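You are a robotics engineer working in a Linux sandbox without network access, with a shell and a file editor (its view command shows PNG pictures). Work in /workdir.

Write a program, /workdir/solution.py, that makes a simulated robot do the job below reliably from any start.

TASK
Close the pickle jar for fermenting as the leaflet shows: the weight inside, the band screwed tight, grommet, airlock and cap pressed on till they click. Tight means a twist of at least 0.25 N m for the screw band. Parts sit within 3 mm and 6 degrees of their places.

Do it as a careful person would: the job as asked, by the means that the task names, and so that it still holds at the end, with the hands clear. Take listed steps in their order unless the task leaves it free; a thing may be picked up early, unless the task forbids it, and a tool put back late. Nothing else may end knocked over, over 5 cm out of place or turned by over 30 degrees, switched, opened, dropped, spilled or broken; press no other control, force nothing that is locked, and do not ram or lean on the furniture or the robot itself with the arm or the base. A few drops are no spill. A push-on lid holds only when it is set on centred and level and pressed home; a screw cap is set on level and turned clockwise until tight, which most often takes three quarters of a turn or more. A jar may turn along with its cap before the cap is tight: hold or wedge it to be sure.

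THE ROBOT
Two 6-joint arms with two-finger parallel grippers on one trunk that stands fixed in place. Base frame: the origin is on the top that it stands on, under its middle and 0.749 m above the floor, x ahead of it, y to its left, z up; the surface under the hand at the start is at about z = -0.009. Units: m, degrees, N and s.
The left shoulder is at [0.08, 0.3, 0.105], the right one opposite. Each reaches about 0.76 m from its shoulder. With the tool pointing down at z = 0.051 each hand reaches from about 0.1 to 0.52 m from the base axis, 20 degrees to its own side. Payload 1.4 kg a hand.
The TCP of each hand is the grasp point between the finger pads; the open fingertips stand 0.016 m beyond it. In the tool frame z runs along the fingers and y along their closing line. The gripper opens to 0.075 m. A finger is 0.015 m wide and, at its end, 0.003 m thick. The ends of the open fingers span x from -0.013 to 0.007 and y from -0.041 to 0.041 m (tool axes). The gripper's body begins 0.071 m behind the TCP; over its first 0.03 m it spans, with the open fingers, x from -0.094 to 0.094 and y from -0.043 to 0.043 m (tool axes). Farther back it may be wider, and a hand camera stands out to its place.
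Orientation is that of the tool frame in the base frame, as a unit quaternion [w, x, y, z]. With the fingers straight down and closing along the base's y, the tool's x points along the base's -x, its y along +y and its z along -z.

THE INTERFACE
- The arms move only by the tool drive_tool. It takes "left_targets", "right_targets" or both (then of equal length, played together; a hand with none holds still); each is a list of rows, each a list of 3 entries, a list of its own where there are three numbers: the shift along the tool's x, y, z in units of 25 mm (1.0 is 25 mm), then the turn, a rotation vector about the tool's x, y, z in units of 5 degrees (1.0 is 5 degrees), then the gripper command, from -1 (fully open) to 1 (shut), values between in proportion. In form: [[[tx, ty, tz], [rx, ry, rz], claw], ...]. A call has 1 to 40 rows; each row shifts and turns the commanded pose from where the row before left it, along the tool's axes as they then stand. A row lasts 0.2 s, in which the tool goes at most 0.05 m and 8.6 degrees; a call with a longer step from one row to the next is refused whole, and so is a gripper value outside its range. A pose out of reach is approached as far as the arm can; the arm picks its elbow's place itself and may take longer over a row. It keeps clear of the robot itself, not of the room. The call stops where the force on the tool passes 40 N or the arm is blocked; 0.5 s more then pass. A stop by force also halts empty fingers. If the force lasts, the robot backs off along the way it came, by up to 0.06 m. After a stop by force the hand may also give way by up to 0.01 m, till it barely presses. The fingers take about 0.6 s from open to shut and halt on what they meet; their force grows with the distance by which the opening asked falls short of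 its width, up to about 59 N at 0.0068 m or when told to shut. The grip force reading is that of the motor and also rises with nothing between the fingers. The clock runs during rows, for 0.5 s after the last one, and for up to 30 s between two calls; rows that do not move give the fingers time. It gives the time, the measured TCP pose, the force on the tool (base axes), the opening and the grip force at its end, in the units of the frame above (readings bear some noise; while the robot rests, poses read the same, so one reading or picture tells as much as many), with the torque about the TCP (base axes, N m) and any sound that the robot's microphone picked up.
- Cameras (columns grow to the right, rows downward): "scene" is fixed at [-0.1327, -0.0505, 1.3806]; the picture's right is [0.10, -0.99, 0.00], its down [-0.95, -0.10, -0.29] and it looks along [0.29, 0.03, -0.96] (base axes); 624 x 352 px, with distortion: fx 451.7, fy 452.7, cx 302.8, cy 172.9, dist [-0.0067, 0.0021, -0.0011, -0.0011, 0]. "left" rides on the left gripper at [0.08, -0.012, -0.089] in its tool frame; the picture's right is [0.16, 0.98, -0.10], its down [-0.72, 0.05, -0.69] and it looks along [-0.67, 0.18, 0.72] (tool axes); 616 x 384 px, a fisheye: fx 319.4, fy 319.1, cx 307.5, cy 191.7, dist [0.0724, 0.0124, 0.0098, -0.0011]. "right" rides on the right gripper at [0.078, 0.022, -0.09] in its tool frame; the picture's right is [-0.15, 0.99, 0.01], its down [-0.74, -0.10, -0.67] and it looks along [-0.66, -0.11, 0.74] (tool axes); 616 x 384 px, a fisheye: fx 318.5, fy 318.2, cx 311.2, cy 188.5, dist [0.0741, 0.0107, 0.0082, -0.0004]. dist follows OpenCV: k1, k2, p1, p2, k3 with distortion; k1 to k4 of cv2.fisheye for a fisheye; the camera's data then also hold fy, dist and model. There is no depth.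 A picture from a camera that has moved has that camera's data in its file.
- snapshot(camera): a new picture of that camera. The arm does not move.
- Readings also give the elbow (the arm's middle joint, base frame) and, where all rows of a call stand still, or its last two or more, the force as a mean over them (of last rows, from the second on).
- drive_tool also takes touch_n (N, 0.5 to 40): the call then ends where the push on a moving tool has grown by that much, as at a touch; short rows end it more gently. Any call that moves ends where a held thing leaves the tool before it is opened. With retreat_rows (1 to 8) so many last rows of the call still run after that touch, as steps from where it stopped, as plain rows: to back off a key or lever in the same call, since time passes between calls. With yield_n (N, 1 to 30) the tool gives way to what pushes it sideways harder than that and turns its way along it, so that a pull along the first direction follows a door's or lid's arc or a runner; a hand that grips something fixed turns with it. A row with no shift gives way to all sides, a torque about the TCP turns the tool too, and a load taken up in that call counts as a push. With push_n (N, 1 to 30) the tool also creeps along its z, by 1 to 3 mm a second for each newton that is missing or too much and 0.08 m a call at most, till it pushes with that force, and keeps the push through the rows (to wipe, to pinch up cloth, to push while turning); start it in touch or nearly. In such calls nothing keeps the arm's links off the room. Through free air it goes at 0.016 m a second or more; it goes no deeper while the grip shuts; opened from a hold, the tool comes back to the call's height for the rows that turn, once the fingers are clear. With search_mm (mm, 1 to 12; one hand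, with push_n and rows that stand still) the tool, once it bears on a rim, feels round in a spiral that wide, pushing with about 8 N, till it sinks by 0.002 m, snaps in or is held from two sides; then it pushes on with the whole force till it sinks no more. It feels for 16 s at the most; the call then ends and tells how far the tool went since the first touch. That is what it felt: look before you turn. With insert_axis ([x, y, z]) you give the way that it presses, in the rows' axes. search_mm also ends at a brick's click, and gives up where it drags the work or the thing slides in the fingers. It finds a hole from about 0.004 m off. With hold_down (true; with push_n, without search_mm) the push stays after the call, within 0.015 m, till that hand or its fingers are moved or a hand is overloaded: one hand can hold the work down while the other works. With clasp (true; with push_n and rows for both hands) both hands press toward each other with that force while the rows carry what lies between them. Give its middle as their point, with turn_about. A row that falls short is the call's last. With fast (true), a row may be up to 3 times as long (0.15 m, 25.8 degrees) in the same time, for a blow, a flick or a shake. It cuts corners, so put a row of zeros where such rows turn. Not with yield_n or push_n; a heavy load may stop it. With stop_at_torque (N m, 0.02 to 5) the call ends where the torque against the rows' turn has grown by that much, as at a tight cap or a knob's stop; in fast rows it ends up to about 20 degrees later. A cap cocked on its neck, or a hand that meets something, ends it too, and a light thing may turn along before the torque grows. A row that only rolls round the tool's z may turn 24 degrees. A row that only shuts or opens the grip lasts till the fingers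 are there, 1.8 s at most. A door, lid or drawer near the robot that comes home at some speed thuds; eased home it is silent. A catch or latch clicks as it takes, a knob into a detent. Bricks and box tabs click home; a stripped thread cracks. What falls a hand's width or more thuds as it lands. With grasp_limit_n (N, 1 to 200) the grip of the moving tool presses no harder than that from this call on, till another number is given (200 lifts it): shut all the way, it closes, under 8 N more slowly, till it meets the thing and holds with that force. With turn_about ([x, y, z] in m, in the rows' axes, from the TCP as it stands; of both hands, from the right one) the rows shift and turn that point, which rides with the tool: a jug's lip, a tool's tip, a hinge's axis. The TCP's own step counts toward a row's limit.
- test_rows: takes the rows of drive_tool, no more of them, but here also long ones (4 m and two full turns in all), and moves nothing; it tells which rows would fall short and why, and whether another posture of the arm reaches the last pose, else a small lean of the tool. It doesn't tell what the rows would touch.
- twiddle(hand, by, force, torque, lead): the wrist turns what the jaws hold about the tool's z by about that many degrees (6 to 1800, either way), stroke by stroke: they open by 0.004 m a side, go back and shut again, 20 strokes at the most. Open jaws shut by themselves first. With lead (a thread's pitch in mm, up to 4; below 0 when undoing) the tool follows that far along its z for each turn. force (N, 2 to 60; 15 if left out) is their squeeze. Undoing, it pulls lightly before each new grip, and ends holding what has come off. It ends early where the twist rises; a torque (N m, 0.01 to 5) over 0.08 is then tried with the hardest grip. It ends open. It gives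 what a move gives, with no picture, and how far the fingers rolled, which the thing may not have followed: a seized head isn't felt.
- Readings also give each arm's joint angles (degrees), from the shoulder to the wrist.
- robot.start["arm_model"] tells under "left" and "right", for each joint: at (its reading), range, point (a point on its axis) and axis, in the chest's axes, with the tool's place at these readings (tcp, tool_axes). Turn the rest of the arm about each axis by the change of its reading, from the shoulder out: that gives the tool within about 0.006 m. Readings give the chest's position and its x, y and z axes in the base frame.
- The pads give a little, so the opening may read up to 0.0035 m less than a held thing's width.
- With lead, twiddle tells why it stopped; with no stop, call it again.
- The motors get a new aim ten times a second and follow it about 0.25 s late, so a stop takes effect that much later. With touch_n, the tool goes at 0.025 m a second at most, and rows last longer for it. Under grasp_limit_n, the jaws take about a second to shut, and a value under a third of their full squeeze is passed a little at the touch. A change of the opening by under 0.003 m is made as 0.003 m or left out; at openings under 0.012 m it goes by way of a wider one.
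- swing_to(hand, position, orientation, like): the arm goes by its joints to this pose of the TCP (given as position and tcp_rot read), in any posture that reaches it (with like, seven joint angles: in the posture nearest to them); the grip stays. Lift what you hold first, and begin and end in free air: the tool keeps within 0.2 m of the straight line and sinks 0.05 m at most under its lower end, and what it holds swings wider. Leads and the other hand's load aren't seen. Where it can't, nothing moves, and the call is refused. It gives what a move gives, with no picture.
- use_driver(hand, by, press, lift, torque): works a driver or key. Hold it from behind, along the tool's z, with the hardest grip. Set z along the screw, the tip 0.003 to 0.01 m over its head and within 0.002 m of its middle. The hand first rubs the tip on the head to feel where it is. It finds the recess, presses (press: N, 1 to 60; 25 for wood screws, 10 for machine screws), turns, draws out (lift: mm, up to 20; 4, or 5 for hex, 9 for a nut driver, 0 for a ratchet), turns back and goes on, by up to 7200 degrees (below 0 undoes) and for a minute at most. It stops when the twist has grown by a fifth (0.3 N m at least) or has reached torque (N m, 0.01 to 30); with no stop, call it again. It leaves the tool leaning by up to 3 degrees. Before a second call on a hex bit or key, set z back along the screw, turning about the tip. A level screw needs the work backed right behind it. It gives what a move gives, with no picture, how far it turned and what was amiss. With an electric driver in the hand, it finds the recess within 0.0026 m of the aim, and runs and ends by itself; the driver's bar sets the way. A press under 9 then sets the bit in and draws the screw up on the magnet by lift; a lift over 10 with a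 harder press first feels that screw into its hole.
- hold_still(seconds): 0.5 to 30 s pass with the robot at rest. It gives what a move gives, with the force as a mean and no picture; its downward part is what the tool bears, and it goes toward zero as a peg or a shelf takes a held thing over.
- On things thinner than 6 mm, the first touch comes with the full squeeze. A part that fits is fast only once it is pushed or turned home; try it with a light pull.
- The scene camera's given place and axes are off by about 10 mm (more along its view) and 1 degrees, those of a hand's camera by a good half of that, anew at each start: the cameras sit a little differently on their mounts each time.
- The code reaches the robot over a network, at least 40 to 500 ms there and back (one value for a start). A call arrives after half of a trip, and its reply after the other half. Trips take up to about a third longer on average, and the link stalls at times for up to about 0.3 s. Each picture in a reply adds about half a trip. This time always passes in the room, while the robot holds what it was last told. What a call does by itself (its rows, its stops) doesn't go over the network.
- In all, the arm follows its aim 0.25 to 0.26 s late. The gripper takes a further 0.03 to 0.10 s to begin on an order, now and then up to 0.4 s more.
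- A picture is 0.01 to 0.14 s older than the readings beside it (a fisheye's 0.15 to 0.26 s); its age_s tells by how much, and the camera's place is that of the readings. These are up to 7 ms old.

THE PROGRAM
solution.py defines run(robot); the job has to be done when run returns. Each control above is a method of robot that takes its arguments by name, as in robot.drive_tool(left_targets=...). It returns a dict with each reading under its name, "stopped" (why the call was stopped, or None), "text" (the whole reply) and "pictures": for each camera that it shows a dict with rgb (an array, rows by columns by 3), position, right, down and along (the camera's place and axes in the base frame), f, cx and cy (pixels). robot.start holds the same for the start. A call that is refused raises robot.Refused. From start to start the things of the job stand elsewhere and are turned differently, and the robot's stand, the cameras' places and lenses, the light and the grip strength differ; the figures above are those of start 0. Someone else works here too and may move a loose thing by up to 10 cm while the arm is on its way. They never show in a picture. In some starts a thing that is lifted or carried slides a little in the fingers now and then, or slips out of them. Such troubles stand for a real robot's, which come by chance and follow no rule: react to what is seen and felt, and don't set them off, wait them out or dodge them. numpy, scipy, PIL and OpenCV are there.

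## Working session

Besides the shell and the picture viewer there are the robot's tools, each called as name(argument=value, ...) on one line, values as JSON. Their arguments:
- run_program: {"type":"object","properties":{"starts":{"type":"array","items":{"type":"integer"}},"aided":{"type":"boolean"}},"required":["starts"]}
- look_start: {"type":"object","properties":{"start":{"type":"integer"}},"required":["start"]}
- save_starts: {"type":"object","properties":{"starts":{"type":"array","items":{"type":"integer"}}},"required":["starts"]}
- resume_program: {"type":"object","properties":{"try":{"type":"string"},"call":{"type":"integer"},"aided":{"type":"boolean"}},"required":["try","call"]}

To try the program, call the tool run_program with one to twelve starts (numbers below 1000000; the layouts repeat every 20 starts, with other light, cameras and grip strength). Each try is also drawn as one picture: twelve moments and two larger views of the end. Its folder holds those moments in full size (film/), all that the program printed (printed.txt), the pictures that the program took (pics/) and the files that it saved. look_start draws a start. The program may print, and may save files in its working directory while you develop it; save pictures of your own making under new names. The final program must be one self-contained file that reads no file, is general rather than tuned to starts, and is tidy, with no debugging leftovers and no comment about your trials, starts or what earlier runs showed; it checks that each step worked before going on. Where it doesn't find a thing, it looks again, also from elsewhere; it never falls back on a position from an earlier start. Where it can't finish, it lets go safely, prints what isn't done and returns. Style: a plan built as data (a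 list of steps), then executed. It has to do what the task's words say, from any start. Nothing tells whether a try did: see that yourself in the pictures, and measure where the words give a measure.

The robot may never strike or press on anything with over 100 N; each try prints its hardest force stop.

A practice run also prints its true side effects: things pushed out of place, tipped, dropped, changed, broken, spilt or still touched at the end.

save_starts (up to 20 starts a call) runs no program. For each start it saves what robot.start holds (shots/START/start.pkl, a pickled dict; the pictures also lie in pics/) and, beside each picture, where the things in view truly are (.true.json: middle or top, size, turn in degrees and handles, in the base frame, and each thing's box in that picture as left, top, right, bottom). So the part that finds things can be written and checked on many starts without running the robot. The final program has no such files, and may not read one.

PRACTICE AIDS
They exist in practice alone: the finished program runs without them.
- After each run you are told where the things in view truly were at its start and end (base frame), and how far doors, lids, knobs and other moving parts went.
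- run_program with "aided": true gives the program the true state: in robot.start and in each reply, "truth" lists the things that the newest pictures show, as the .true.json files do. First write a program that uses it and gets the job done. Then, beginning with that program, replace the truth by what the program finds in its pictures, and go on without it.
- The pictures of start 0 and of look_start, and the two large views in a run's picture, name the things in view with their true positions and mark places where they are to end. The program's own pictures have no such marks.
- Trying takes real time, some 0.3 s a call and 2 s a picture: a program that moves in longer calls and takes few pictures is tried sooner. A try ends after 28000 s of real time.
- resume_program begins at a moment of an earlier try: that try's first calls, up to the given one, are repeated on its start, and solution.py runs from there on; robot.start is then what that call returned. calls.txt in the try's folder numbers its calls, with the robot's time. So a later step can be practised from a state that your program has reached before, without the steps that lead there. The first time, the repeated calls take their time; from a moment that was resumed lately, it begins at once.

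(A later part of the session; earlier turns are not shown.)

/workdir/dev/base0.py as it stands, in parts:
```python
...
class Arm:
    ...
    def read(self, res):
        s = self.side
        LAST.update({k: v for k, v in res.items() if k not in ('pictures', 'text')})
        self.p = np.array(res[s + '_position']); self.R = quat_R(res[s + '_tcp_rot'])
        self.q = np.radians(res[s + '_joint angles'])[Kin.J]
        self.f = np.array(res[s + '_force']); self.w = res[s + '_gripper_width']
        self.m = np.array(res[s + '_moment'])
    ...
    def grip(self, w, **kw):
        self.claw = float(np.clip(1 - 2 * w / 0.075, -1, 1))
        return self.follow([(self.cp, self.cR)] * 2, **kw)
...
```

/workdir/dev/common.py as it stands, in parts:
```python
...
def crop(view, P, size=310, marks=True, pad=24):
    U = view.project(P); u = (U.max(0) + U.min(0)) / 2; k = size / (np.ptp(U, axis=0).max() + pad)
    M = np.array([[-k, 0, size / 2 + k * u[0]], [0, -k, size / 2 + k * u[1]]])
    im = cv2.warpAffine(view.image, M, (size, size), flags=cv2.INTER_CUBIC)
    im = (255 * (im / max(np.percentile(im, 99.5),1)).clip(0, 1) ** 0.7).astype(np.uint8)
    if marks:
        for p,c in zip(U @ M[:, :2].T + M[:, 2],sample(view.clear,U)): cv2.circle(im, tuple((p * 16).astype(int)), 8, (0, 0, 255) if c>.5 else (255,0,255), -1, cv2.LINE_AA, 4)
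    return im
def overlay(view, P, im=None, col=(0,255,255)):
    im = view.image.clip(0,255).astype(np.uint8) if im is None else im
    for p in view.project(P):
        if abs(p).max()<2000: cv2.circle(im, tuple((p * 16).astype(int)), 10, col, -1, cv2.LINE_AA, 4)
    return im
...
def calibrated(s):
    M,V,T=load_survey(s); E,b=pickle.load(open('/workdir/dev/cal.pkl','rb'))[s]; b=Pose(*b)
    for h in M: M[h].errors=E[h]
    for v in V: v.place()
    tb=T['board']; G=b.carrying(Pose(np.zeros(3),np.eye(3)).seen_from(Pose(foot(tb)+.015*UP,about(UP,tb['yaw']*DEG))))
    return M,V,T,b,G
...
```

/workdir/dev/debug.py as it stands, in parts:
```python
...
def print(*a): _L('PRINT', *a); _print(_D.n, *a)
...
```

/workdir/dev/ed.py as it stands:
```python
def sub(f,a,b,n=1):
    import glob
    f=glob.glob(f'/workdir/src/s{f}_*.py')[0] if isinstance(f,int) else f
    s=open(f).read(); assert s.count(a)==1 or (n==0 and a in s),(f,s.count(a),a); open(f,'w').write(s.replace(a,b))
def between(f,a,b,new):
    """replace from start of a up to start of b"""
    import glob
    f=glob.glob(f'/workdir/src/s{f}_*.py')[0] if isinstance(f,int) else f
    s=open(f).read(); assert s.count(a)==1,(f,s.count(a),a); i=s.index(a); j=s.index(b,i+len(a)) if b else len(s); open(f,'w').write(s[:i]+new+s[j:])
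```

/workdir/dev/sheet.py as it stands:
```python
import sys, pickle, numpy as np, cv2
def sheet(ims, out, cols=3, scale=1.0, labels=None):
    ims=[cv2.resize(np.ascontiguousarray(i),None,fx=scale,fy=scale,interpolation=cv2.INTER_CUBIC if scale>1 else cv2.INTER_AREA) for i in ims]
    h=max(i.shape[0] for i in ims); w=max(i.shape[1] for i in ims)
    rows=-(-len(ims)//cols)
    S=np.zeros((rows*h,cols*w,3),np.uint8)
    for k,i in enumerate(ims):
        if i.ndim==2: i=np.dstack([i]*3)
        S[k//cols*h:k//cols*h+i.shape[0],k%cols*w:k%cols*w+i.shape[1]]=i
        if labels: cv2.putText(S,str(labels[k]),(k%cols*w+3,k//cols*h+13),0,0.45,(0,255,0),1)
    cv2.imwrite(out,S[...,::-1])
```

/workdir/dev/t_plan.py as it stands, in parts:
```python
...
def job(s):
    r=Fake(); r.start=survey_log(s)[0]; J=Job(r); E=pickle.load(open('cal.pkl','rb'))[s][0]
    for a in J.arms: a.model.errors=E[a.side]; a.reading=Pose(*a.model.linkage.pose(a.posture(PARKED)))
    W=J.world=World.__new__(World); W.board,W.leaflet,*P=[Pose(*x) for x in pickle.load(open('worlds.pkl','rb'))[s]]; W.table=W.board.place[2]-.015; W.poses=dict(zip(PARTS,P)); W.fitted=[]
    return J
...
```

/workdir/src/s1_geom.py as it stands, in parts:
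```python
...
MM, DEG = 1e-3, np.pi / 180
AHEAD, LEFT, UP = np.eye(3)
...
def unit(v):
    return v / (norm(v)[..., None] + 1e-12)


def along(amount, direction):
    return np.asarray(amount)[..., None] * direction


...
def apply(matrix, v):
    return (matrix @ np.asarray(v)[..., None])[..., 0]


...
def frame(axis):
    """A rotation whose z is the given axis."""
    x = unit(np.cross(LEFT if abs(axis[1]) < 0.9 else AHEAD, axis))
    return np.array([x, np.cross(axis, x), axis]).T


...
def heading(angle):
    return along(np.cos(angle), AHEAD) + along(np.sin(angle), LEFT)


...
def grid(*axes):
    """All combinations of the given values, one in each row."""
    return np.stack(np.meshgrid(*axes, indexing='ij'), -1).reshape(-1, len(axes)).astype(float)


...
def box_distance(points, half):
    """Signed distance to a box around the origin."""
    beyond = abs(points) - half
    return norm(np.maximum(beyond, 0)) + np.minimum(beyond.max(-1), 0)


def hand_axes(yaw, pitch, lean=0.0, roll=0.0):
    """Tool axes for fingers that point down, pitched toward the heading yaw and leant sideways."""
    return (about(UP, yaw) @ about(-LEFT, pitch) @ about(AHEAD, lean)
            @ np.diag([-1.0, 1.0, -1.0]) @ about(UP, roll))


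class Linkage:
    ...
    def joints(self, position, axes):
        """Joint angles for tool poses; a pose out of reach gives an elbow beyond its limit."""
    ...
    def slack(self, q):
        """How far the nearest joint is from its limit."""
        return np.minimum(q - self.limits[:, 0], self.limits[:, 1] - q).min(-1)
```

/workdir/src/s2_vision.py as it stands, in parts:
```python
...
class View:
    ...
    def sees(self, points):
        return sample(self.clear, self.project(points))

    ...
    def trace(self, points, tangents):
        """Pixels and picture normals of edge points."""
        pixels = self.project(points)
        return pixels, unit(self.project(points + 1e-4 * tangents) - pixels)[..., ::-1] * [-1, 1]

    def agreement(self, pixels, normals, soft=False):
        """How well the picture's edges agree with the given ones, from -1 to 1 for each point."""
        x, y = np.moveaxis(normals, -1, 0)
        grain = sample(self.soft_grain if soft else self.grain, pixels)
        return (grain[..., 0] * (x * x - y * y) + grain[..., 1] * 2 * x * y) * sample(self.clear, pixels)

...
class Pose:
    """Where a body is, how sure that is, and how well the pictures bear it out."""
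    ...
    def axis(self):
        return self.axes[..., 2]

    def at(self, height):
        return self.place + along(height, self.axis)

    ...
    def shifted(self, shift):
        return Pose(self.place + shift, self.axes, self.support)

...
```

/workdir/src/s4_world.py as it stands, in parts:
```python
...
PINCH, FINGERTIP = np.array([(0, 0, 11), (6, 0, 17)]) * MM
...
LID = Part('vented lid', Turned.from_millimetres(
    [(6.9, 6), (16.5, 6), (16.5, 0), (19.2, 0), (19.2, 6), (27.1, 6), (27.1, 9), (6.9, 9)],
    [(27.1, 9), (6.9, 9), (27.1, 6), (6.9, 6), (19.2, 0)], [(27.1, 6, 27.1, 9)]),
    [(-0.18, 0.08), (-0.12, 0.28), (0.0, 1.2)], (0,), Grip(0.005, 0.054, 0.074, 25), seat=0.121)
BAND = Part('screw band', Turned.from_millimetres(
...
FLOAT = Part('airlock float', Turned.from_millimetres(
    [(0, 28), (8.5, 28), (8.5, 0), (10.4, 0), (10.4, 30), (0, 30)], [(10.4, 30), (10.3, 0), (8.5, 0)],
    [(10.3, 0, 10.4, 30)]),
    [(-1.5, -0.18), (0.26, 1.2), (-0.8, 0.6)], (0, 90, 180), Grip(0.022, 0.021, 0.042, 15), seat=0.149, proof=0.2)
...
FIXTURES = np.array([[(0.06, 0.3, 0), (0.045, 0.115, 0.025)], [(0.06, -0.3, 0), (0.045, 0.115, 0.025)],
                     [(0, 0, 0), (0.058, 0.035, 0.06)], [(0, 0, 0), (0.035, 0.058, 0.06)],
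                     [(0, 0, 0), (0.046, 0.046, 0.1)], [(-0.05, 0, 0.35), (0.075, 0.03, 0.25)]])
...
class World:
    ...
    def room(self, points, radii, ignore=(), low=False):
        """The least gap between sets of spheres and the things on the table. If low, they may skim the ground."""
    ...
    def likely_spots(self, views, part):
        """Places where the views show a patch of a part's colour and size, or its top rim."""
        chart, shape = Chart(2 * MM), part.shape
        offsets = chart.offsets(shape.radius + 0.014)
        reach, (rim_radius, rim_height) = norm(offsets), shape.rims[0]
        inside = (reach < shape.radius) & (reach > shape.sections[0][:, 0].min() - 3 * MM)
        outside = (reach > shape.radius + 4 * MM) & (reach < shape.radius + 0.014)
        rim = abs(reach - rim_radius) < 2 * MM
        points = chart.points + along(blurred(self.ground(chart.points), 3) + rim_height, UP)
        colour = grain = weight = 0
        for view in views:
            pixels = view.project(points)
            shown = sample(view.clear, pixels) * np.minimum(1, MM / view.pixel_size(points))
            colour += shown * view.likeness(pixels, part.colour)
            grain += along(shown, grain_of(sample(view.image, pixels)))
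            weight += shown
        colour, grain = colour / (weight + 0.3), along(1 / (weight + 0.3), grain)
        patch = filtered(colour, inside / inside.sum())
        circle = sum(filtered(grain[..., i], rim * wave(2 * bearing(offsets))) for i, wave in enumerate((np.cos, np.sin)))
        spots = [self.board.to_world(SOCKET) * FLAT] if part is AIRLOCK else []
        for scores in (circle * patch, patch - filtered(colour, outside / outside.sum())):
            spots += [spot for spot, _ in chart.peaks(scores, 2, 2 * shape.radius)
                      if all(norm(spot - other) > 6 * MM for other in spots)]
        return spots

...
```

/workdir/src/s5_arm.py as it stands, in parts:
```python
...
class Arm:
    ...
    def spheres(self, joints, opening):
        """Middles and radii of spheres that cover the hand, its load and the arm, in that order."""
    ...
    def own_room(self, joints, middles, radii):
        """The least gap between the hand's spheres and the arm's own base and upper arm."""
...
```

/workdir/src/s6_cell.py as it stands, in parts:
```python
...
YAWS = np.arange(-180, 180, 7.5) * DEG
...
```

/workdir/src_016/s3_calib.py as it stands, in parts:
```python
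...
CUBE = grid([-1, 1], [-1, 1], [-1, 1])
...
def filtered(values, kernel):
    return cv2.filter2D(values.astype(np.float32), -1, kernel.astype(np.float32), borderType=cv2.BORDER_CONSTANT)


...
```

```bash
cd /workdir/dev && python - <<'E'
from ed import *
sub(4,"(-0.12, 0.28), (0.0, 1.2)","(-0.04, 0.28), (0.0, 1.2)")
sub(4,"for scores in (circle * patch, patch - filtered(colour, outside / outside.sum())):","for scores in (circle * patch, patch - filtered(colour, outside / outside.sum()), circle):")
E
python t_det.py 16:3 16:19 | head -5; python t_plan.py;  cat > t_x.py <<'E'
exec(open('t_plan.py').read().split("if __name__")[0])
J=job(4); W=J.world; p=FLOAT; P=W.poses[p]; a=J.arms[1]
yp=grid(YAWS,np.arange(-180,180,5)*DEG); axes=frame(P.axis)@hand_axes(*yp.T); tools=Pose(P.at(p.grip.height)-apply(axes,PINCH),axes)
q=a.model.joints(tools); ok=(a.model.linkage.slack(q)>0)&(tools.axis[:,2]<-.5); q=q[ok]; yp=yp[ok]
m,r=a.spheres(q,p.grip.opening); w=W.room(m,r,[p],True); o=a.own_room(q,m,r)
for i in np.argsort(-np.minimum(w,o))[:12]: print(yp[i]/DEG,(q[i]/DEG).round(),round(w[i]*1e3),round(o[i]*1e3))
E
python t_x.py
```

```text
jar [-0.22  0.17  0.21] s [0.3  0.31 0.36] bad [0.01 0.02 0.02]
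screw band [-0.08  0.99 -0.3 ] s [0.55 0.56 0.6 ] bad [0.01 0.01 0.02]
vented lid [-0.2   0.49  1.03] s [0.7  0.7  0.72] bad [0.01 0.02 0.02]
sealing ring [-0.36  1.76 -0.38] s [0.61 0.62 0.66] bad [0.15 0.17 0.17]
airlock cap [ 1.48 -0.42  0.76] s [0.63 0.63 0.64] bad [0.03 0.04 0.05]
1 [31 10] ja:l12 ->[25  0]t0 we:l12 ri:l10 li:l12 ba:l12 gr:r22 ai:r16 fl:r24 ca:r20 3s
0 [30 16] we:NONE we:l-5 ->[15 -4]t0 we:l10 ri:l10 li:l10 ba:l10 gr:l10 ai:l10 fl:l22 ca:l16 4s
2 [35  4] ja:l10 ->[27  1]t0 we:l10 ri:l10 li:l10 ba:l34 gr:r12 ai:r18 fl:r30 ca:r22 3s
3 [20 13] ja:l12 ->[29  0]t0 we:l12 ri:l10 li:r24 ba:l12 gr:r30 ai:r16 fl:r22 ca:r20 3s
4 [15  6] ja:l10 ->[24  0]t0 we:l10 ri:l10 li:r12 ba:l10 gr:l10 ai:r16 fl:NONE fl:NONE ja:r10 ->[24 -0]t0 fl:NONE fl:NONE ja:r10 ->[24 -0]t0 fl:NONE fl:NONE ja:r10 ->[24 -0]t0 SETBACK there is no good grip on the airlock float 5s
5 [34  7] ja:l10 ->[28 -0]t0 we:l12 ri:l10 li:NONE li:l-25 ->[40 22]t12 li:l12 ba:l24 gr:r22 ai:r16 fl:l24 ca:r20 4s
6 [41  5] ja:l20 ->[37 -0]t0 we:l22 ri:r14 li:l24 ba:l22 gr:r36 ai:r20 fl:r26 ca:r24 3s
7 [41 19] ja:l10 ->[23  0]t0 we:l10 ri:l10 li:NONE li:l-25 ->[39 25]t9 li:l10 ba:r28 gr:l10 ai:r16 fl:r24 ca:r20 4s
8 [ 30 -18] ja:r10 ->[16 -3]t0 we:l10 ri:l10 li:r10 ba:l16 gr:l10 ai:r10 fl:r18 ca:r14 4s
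9 [18 18] ja:l14 ->[29  0]t0 we:r32/c7 ri:r10 li:r28 ba:l16 gr:l16 ai:r18 fl:r24 ca:r22 3s
11 [ 23 -18] ja:r14 ->[24  5]t0 we:r30/c7 ri:l10 li:l10 ba:l10 gr:r34 ai:r20 fl:l24 ca:l20 3s
10 [22  4] we:NONE we:l-0 ->[38 17]t0 we:l10 ri:r14 li:l10 ba:l10 gr:r22 ai:l12 fl:l22 ca:l22 5s
12 [30 -9] ja:r14 ->[26 -0]t0 we:l10 ri:l10 li:l10 ba:l10 gr:l28 ai:r20 fl:r26 ca:r24 3s
13 [28 16] ja:l10 ->[23 12]t0 we:r24 ri:l10 li:NONE li:NONE ja:l10 ->[19  0]t0 li:r26/c8 ba:l10 gr:l10 ai:l14 fl:r20 ca:r16 5s
14 [28  7] ja:l10 ->[29  0]t0 we:r22 ri:l10 li:l10 ba:l20 gr:r10 ai:r16 fl:r22 ca:r20 4s
15 [ 27 -15] ja:r10 ->[29 -0]t0 we:l14 ri:r10 li:l14 ba:l14 gr:r14 ai:r18 fl:r28 ca:r22 3s
16 [40  4] ja:l14 ->[31  0]t0 we:r28 ri:l14 li:l16 ba:l16 gr:r16 ai:l20 fl:l28 ca:r24 3s
17 [28 -4] we:r10 ri:l14 li:r10 ba:l16 gr:r10 ai:r14 fl:r22 ca:r18 3s
18 [44 13] ja:l16 ->[25 -6]t0 we:l18 ri:l28 li:r10 ba:l18 gr:r10 ai:r14 fl:r22 ca:r18 3s
19 [20 -5] we:l12 ri:l12 li:l12 ba:l12 gr:l12 ai:r16 fl:l26 ca:r20 3s
[165. 115.] [ 122.  118. -140.   51.   -2.  -35.] -1 25
[165. 120.] [ 119.  123. -143.   54.    2.  -38.] -4 26
[157.5 100. ] [ 135.  104. -132.   44.  -20.  -24.] -6 21
[157.5 105. ] [ 133.  109. -136.   48.  -18.  -27.] -6 20
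[165. 110.] [ 125.  113. -136.   48.   -6.  -33.] -7 25
[157.5 110. ] [ 131.  115. -140.   52.  -15.  -30.] -7 21
[157.5 115. ] [ 129.  121. -144.   55.  -11.  -33.] -8 22
[172.5 125. ] [ 108.  122. -143.   52.   16.  -43.] -9 27
[157.5 120. ] [ 126.  127. -147.   57.   -7.  -36.] -9 21
[157.5  95. ] [ 136.   98. -127.   40.  -22.  -21.] -10 23
[150.  90.] [ 141.   92. -126.   38.  -32.  -14.] -11 21
[172.5 120. ] [ 112.  118. -139.   50.   11.  -40.] -11 29
```

```bash
cd /workdir/dev && cat >> t_x.py <<'E'
print()
F=FIXTURES; FIXTURES=F[:2]; w2=W.room(m,r,[p],True); fx=np.array([(box_distance(m-c,h)-r).min(-1) for c,h in F[2:]]).T
for i in np.argsort(-np.minimum(np.minimum(w2,fx.min(1)+.02),o))[:14]: print(yp[i]/DEG,(q[i]/DEG).round(),round(w2[i]*1e3),(fx[i]*1e3).round(),round(o[i]*1e3))
M,V,T,b,G=calibrated(4); I=[]
for v in (V[0],V[4],V[9],V[10]):
    im=v.image.clip(0,255).astype(np.uint8)
    for c,h in F[2:]:
        C=c+h*CUBE; C[:,2]=C[:,2].clip(-.008); im=overlay(v,np.vstack([np.linspace(x,y,25) for x in C for y in C if (x!=y).sum()==1]),im)
    I.append(cv2.resize(im,(616,384)))
sheet(I,'/workdir/v/a.png',2)
E
python t_x.py | tail -15
```

```text
[172.5 115. ] [ 116.  114. -136.   47.    6.  -38.] 8 [ 31.   9.  -4. -17.] 29
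[-180.   50.] [130.  51. -85.  -4. -16. -18.] 12 [ -8.   0. -17. -14.] 62
[-180.   45.] [130.  46. -81.  -8. -17. -16.] 2 [-14.   2. -12. -14.] 58
[172.5  50. ] [132.  52. -87.  -3. -20. -12.] 3 [ -2.   5. -12. -18.] 59
[165. 105.] [ 127.  108. -132.   45.   -9.  -30.] 1 [ 32.  15.   4. -13.] 25
[165. 100.] [ 129.  103. -128.   41.  -12.  -28.] 2 [ 28.  15.   1. -19.] 26
[165. 110.] [ 125.  113. -136.   48.   -6.  -33.] 0 [36. 16.  7. -7.] 25
[172.5 120. ] [ 112.  118. -139.   50.   11.  -40.] 0 [ 31.  12.  -2. -11.] 29
[165. 115.] [ 122.  118. -140.   51.   -2.  -35.] 0 [39. 17.  9. -1.] 25
[172.5 110. ] [ 118.  109. -132.   44.    2.  -36.] 9 [ 28.   8.  -6. -22.] 29
[  15. -115.] [  82.  100. -135.   32.   26.  111.] -1 [-10.  -4. -21.  -8.] -3
[-180.   55.] [129.  55. -88.  -0. -15. -20.] 13 [-10.  -1. -23. -20.] 65
[172.5  55. ] [132.  56. -90.   2. -19. -14.] 4 [ -2.   4. -18. -24.] 62
[157.5  90. ] [ 136.   93. -123.   36.  -24.  -18.] -4 [ 29.  17.   2. -17.] 26
```

View /workdir/v/a.png

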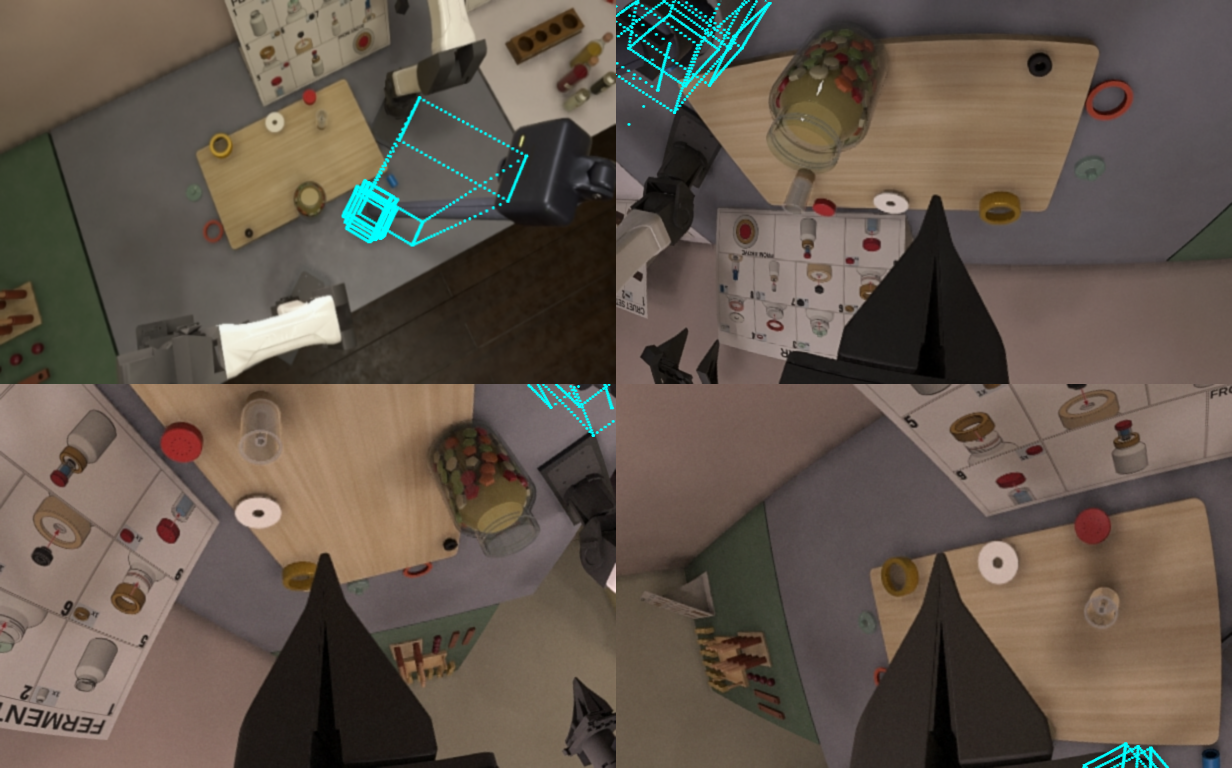

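```bash
cd /workdir/dev && cat > t_x.py <<'E'
exec(open('common.py').read())
I=[]
def circ(r,z,x=0): return r*heading(np.arange(40)*np.pi/20)+z*UP+x*AHEAD
P=np.vstack([circ(.05,0),circ(.04,.06),circ(.03,.1),circ(.02,.2),circ(.02,.3)])
for s,ids in ((4,[0,5,11,12]),(1,[0,5,10]),(9,[0]),(14,[0]),(8,[0])):
    M,V,T,b,G=calibrated(s)
    for i in ids:
        if V[i].sees(np.array([[0,0,.05]]))>.5: I.append(crop(V[i],P[:160] if i else P,size=380,pad=20)); print(s,i,V[i].eye)
sheet(I[:8],'/workdir/v/a.png',4)
E
python t_x.py
```

```text
4 0 [0.04 0.23 1.08]
1 0 [-0.1  -0.02  0.99]
9 0 [-0.22  0.47  0.82]
14 0 [-0.2  -0.72  0.7 ]
8 0 [0.   0.   1.02]
```

View /workdir/v/a.png

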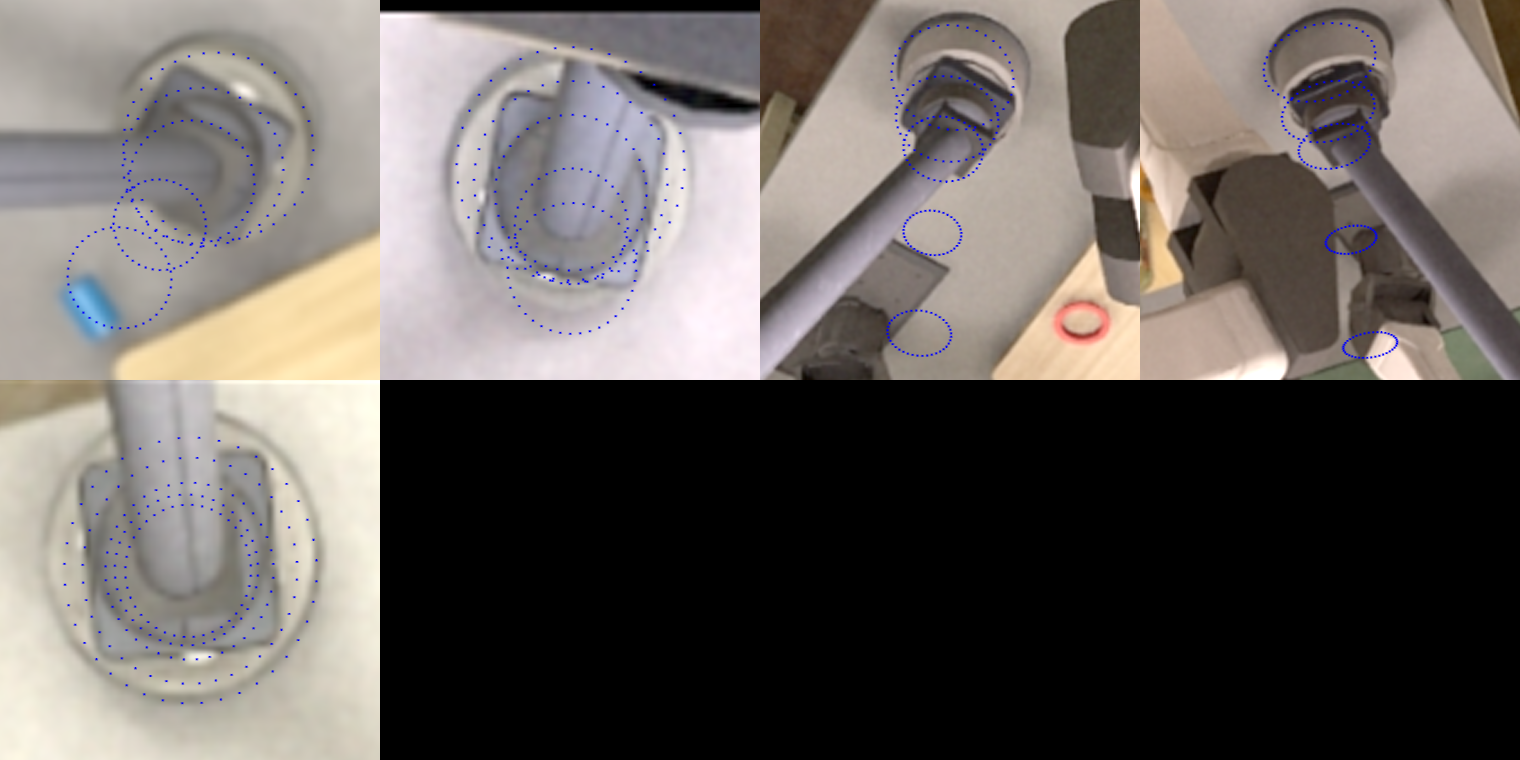

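```bash
cd /workdir/dev && cat > t_x.py <<'E'
exec(open('common.py').read())
for s in (9,14,4):
    M,V,T,b,G=calibrated(s); v=V[0]; R=[]
    for lean in np.arange(5,45,1)*DEG:
      for x0 in np.arange(-.02,.021,.004):
        for r in (.014,.016,.018,.02):
            d=np.array([-np.sin(lean),0,np.cos(lean)]); C=np.array([x0,0,.1])+along(np.arange(.03,.25,.01),d); n=unit(np.cross(d,C-v.eye))
            P=np.vstack([C+r*n,C-r*n]); R.append((v.agreement(*v.trace(P,d+0*P),soft=True).mean(),lean/DEG,x0,r))
    print(s,np.array(max(R))*[1,1,1e3,1e3])
E
python t_x.py; python - <<'E'
from ed import *
between(4,"                     [(0, 0, 0), (0.058, 0.035","def spot_leaflet",'''                     [(0, 0, 0), (0.056, 0.033, 0.045)], [(0, 0, 0), (0.033, 0.056, 0.045)],
                     [(0, 0, 0), (0.042, 0.038, 0.1)], [(-0.01, 0, 0.12), (0.03, 0.02, 0.02)],
                     [(-0.035, 0, 0.17), (0.035, 0.02, 0.03)], [(-0.13, 0, 0.35), (0.11, 0.02, 0.15)]])


''')
E
python t_plan.py 4 13
```

```text
9 [ 0.39 20.    0.   16.  ]
14 [  0.48  19.   -16.    14.  ]
4 [ 0.46 20.   -8.   14.  ]
13 [28 16] ja:l10 ->[23 12]t0 we:r24 ri:l10 li:NONE li:NONE ja:l10 ->[19  0]t0 li:r26/c8 ba:l10 gr:l10 ai:l14 fl:r20 ca:r16 5s
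4 [15  6] ja:l10 ->[24  0]t0 we:l10 ri:l10 li:r12 ba:l10 gr:l10 ai:r16 fl:NONE fl:NONE ja:r10 ->[24 -0]t0 fl:NONE fl:NONE ja:r10 ->[24 -0]t0 fl:NONE fl:NONE ja:r10 ->[24 -0]t0 SETBACK there is no good grip on the airlock float 6s
```

```bash
cd /workdir/dev && python - <<'E'
from ed import *
sub(4,"[(-0.01, 0, 0.12), (0.03, 0.02, 0.02)]","[(-0.013, 0, 0.12), (0.026, 0.018, 0.02)]")
sub(4,"[(-0.035, 0, 0.17), (0.035, 0.02, 0.03)], [(-0.13, 0, 0.35), (0.11, 0.02, 0.15)]","[(-0.031, 0, 0.17), (0.03, 0.018, 0.03)], [(-0.097, 0, 0.35), (0.074, 0.018, 0.15)]")
E
cat > t_x.py <<'E'
exec(open('t_plan.py').read().split("if __name__")[0])
for s,p,k in ((4,FLOAT,1),(13,LID,0)):
    J=job(s); W=J.world; P=W.poses[p]; a=J.arms[k]; W.poses={}
    yp=grid(YAWS,np.arange(-180,180,5)*DEG); axes=frame(P.axis)@hand_axes(*yp.T); tools=Pose(P.at(p.grip.height)-apply(axes,PINCH),axes)
    q=a.model.joints(tools); ok=(a.model.linkage.slack(q)>0)&(tools.axis[:,2]<-.5); q=q[ok]; yp=yp[ok]; tools=tools[ok]
    m,r=a.spheres(q,p.grip.opening); w=W.room(m,r,[p],True); o=a.own_room(q,m,r); fx=np.array([(box_distance(m-c,h)-r).min(-1) for c,h in FIXTURES]).T
    qb=a.model.joints(tools.shifted(-.025*tools.axis)); b=J.room(a,qb,p.grip.opening,[p],True,True)
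    for i in np.argsort(-np.minimum(w,o))[:10]: print(yp[i]/DEG,(q[i]/DEG).round(),round(w[i]*1e3),(fx[i]*1e3).round(),round(o[i]*1e3),'back',round(b[i]*1e3))
E
python t_x.py
```

```text
[165. 110.] [ 125.  113. -136.   48.   -6.  -33.] 0 [241.  13.  41.  20.  11.   5.   5.  39.] 25 back 12
[172.5 120. ] [ 112.  118. -139.   50.   11.  -40.] 0 [232.   0.  40.  18.   3.   1.   1.  39.] 29 back 9
[165. 115.] [ 122.  118. -140.   51.   -2.  -35.] 0 [245.   5.  43.  21.  14.  11.  11.  40.] 25 back 11
[165. 105.] [ 127.  108. -132.   45.   -9.  -30.] -1 [237.  22.  38.  19.   8.   2.  -1.  40.] 25 back 8
[157.5  90. ] [ 136.   93. -123.   36.  -24.  -18.] -4 [239.  37.  34.  20.   7.  14.   6.  48.] 26 back 13
[165. 120.] [ 119.  123. -143.   54.    2.  -38.] -4 [250.  -4.  45.  22.  17.  16.  16.  42.] 26 back 12
[157.5  95. ] [ 136.   98. -127.   40.  -22.  -21.] -5 [244.  31.  38.  20.  11.  17.   6.  45.] 23 back 13
[165.  90.] [ 131.   92. -121.   33.  -16.  -23.] -5 [223.  44.  28.  17.  -5.  -1.  -4.  50.] 32 back -5
[172.5 115. ] [ 116.  114. -136.   47.    6.  -38.] -5 [228.   9.  38.  16.   1.  -5.  -5.  38.] 29 back 3
[165.  80.] [ 133.   82. -112.   25.  -20.  -18.] -5 [213.  58.  22.  15.  -5.  -2.   1.  35.] 42 back -8
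[  0. -20.] [ -26.   91. -121.   13.  -10.  -25.] 21 [ 27. 315. 147. 149. 140. 165. 172. 192.] 20 back 29
[  0. -25.] [ -25.   86. -119.   11.  -11.  -23.] 20 [ 26. 316. 151. 153. 144. 170. 177. 197.] 25 back 31
[ -7.5 -25. ] [ -28.   85. -117.   10.  -10.  -19.] 20 [ 24. 309. 141. 146. 136. 171. 179. 199.] 25 back 30
[ -7.5 -20. ] [ -29.   90. -120.   12.   -8.  -21.] 21 [ 24. 309. 137. 142. 131. 165. 176. 196.] 20 back 29
[  7.5 -30. ] [ -20.   82. -118.    9.  -14.  -24.] 19 [ 21. 327. 161. 156. 148. 174. 182. 203.] 21 back 28
[  0. -30.] [ -23.   81. -116.    9.  -12.  -21.] 19 [ 26. 317. 155. 153. 149. 175. 183. 203.] 24 back 33
[ -7.5 -30. ] [ -27.   79. -115.    8.  -11.  -18.] 19 [ 24. 308. 144. 150. 141. 176. 184. 204.] 28 back 32
[-15. -25.] [ -32.   83. -116.    9.   -8.  -16.] 19 [ 19. 298. 131. 136. 125. 160. 174. 202.] 20 back 24
[-15. -30.] [ -31.   78. -114.    7.   -9.  -14.] 19 [ 19. 297. 133. 139. 130. 165. 179. 205.] 22 back 26
[  7.5 -35. ] [ -18.   77. -116.    7.  -15.  -22.] 18 [ 21. 328. 161. 156. 155. 181. 190. 210.] 21 back 30
```

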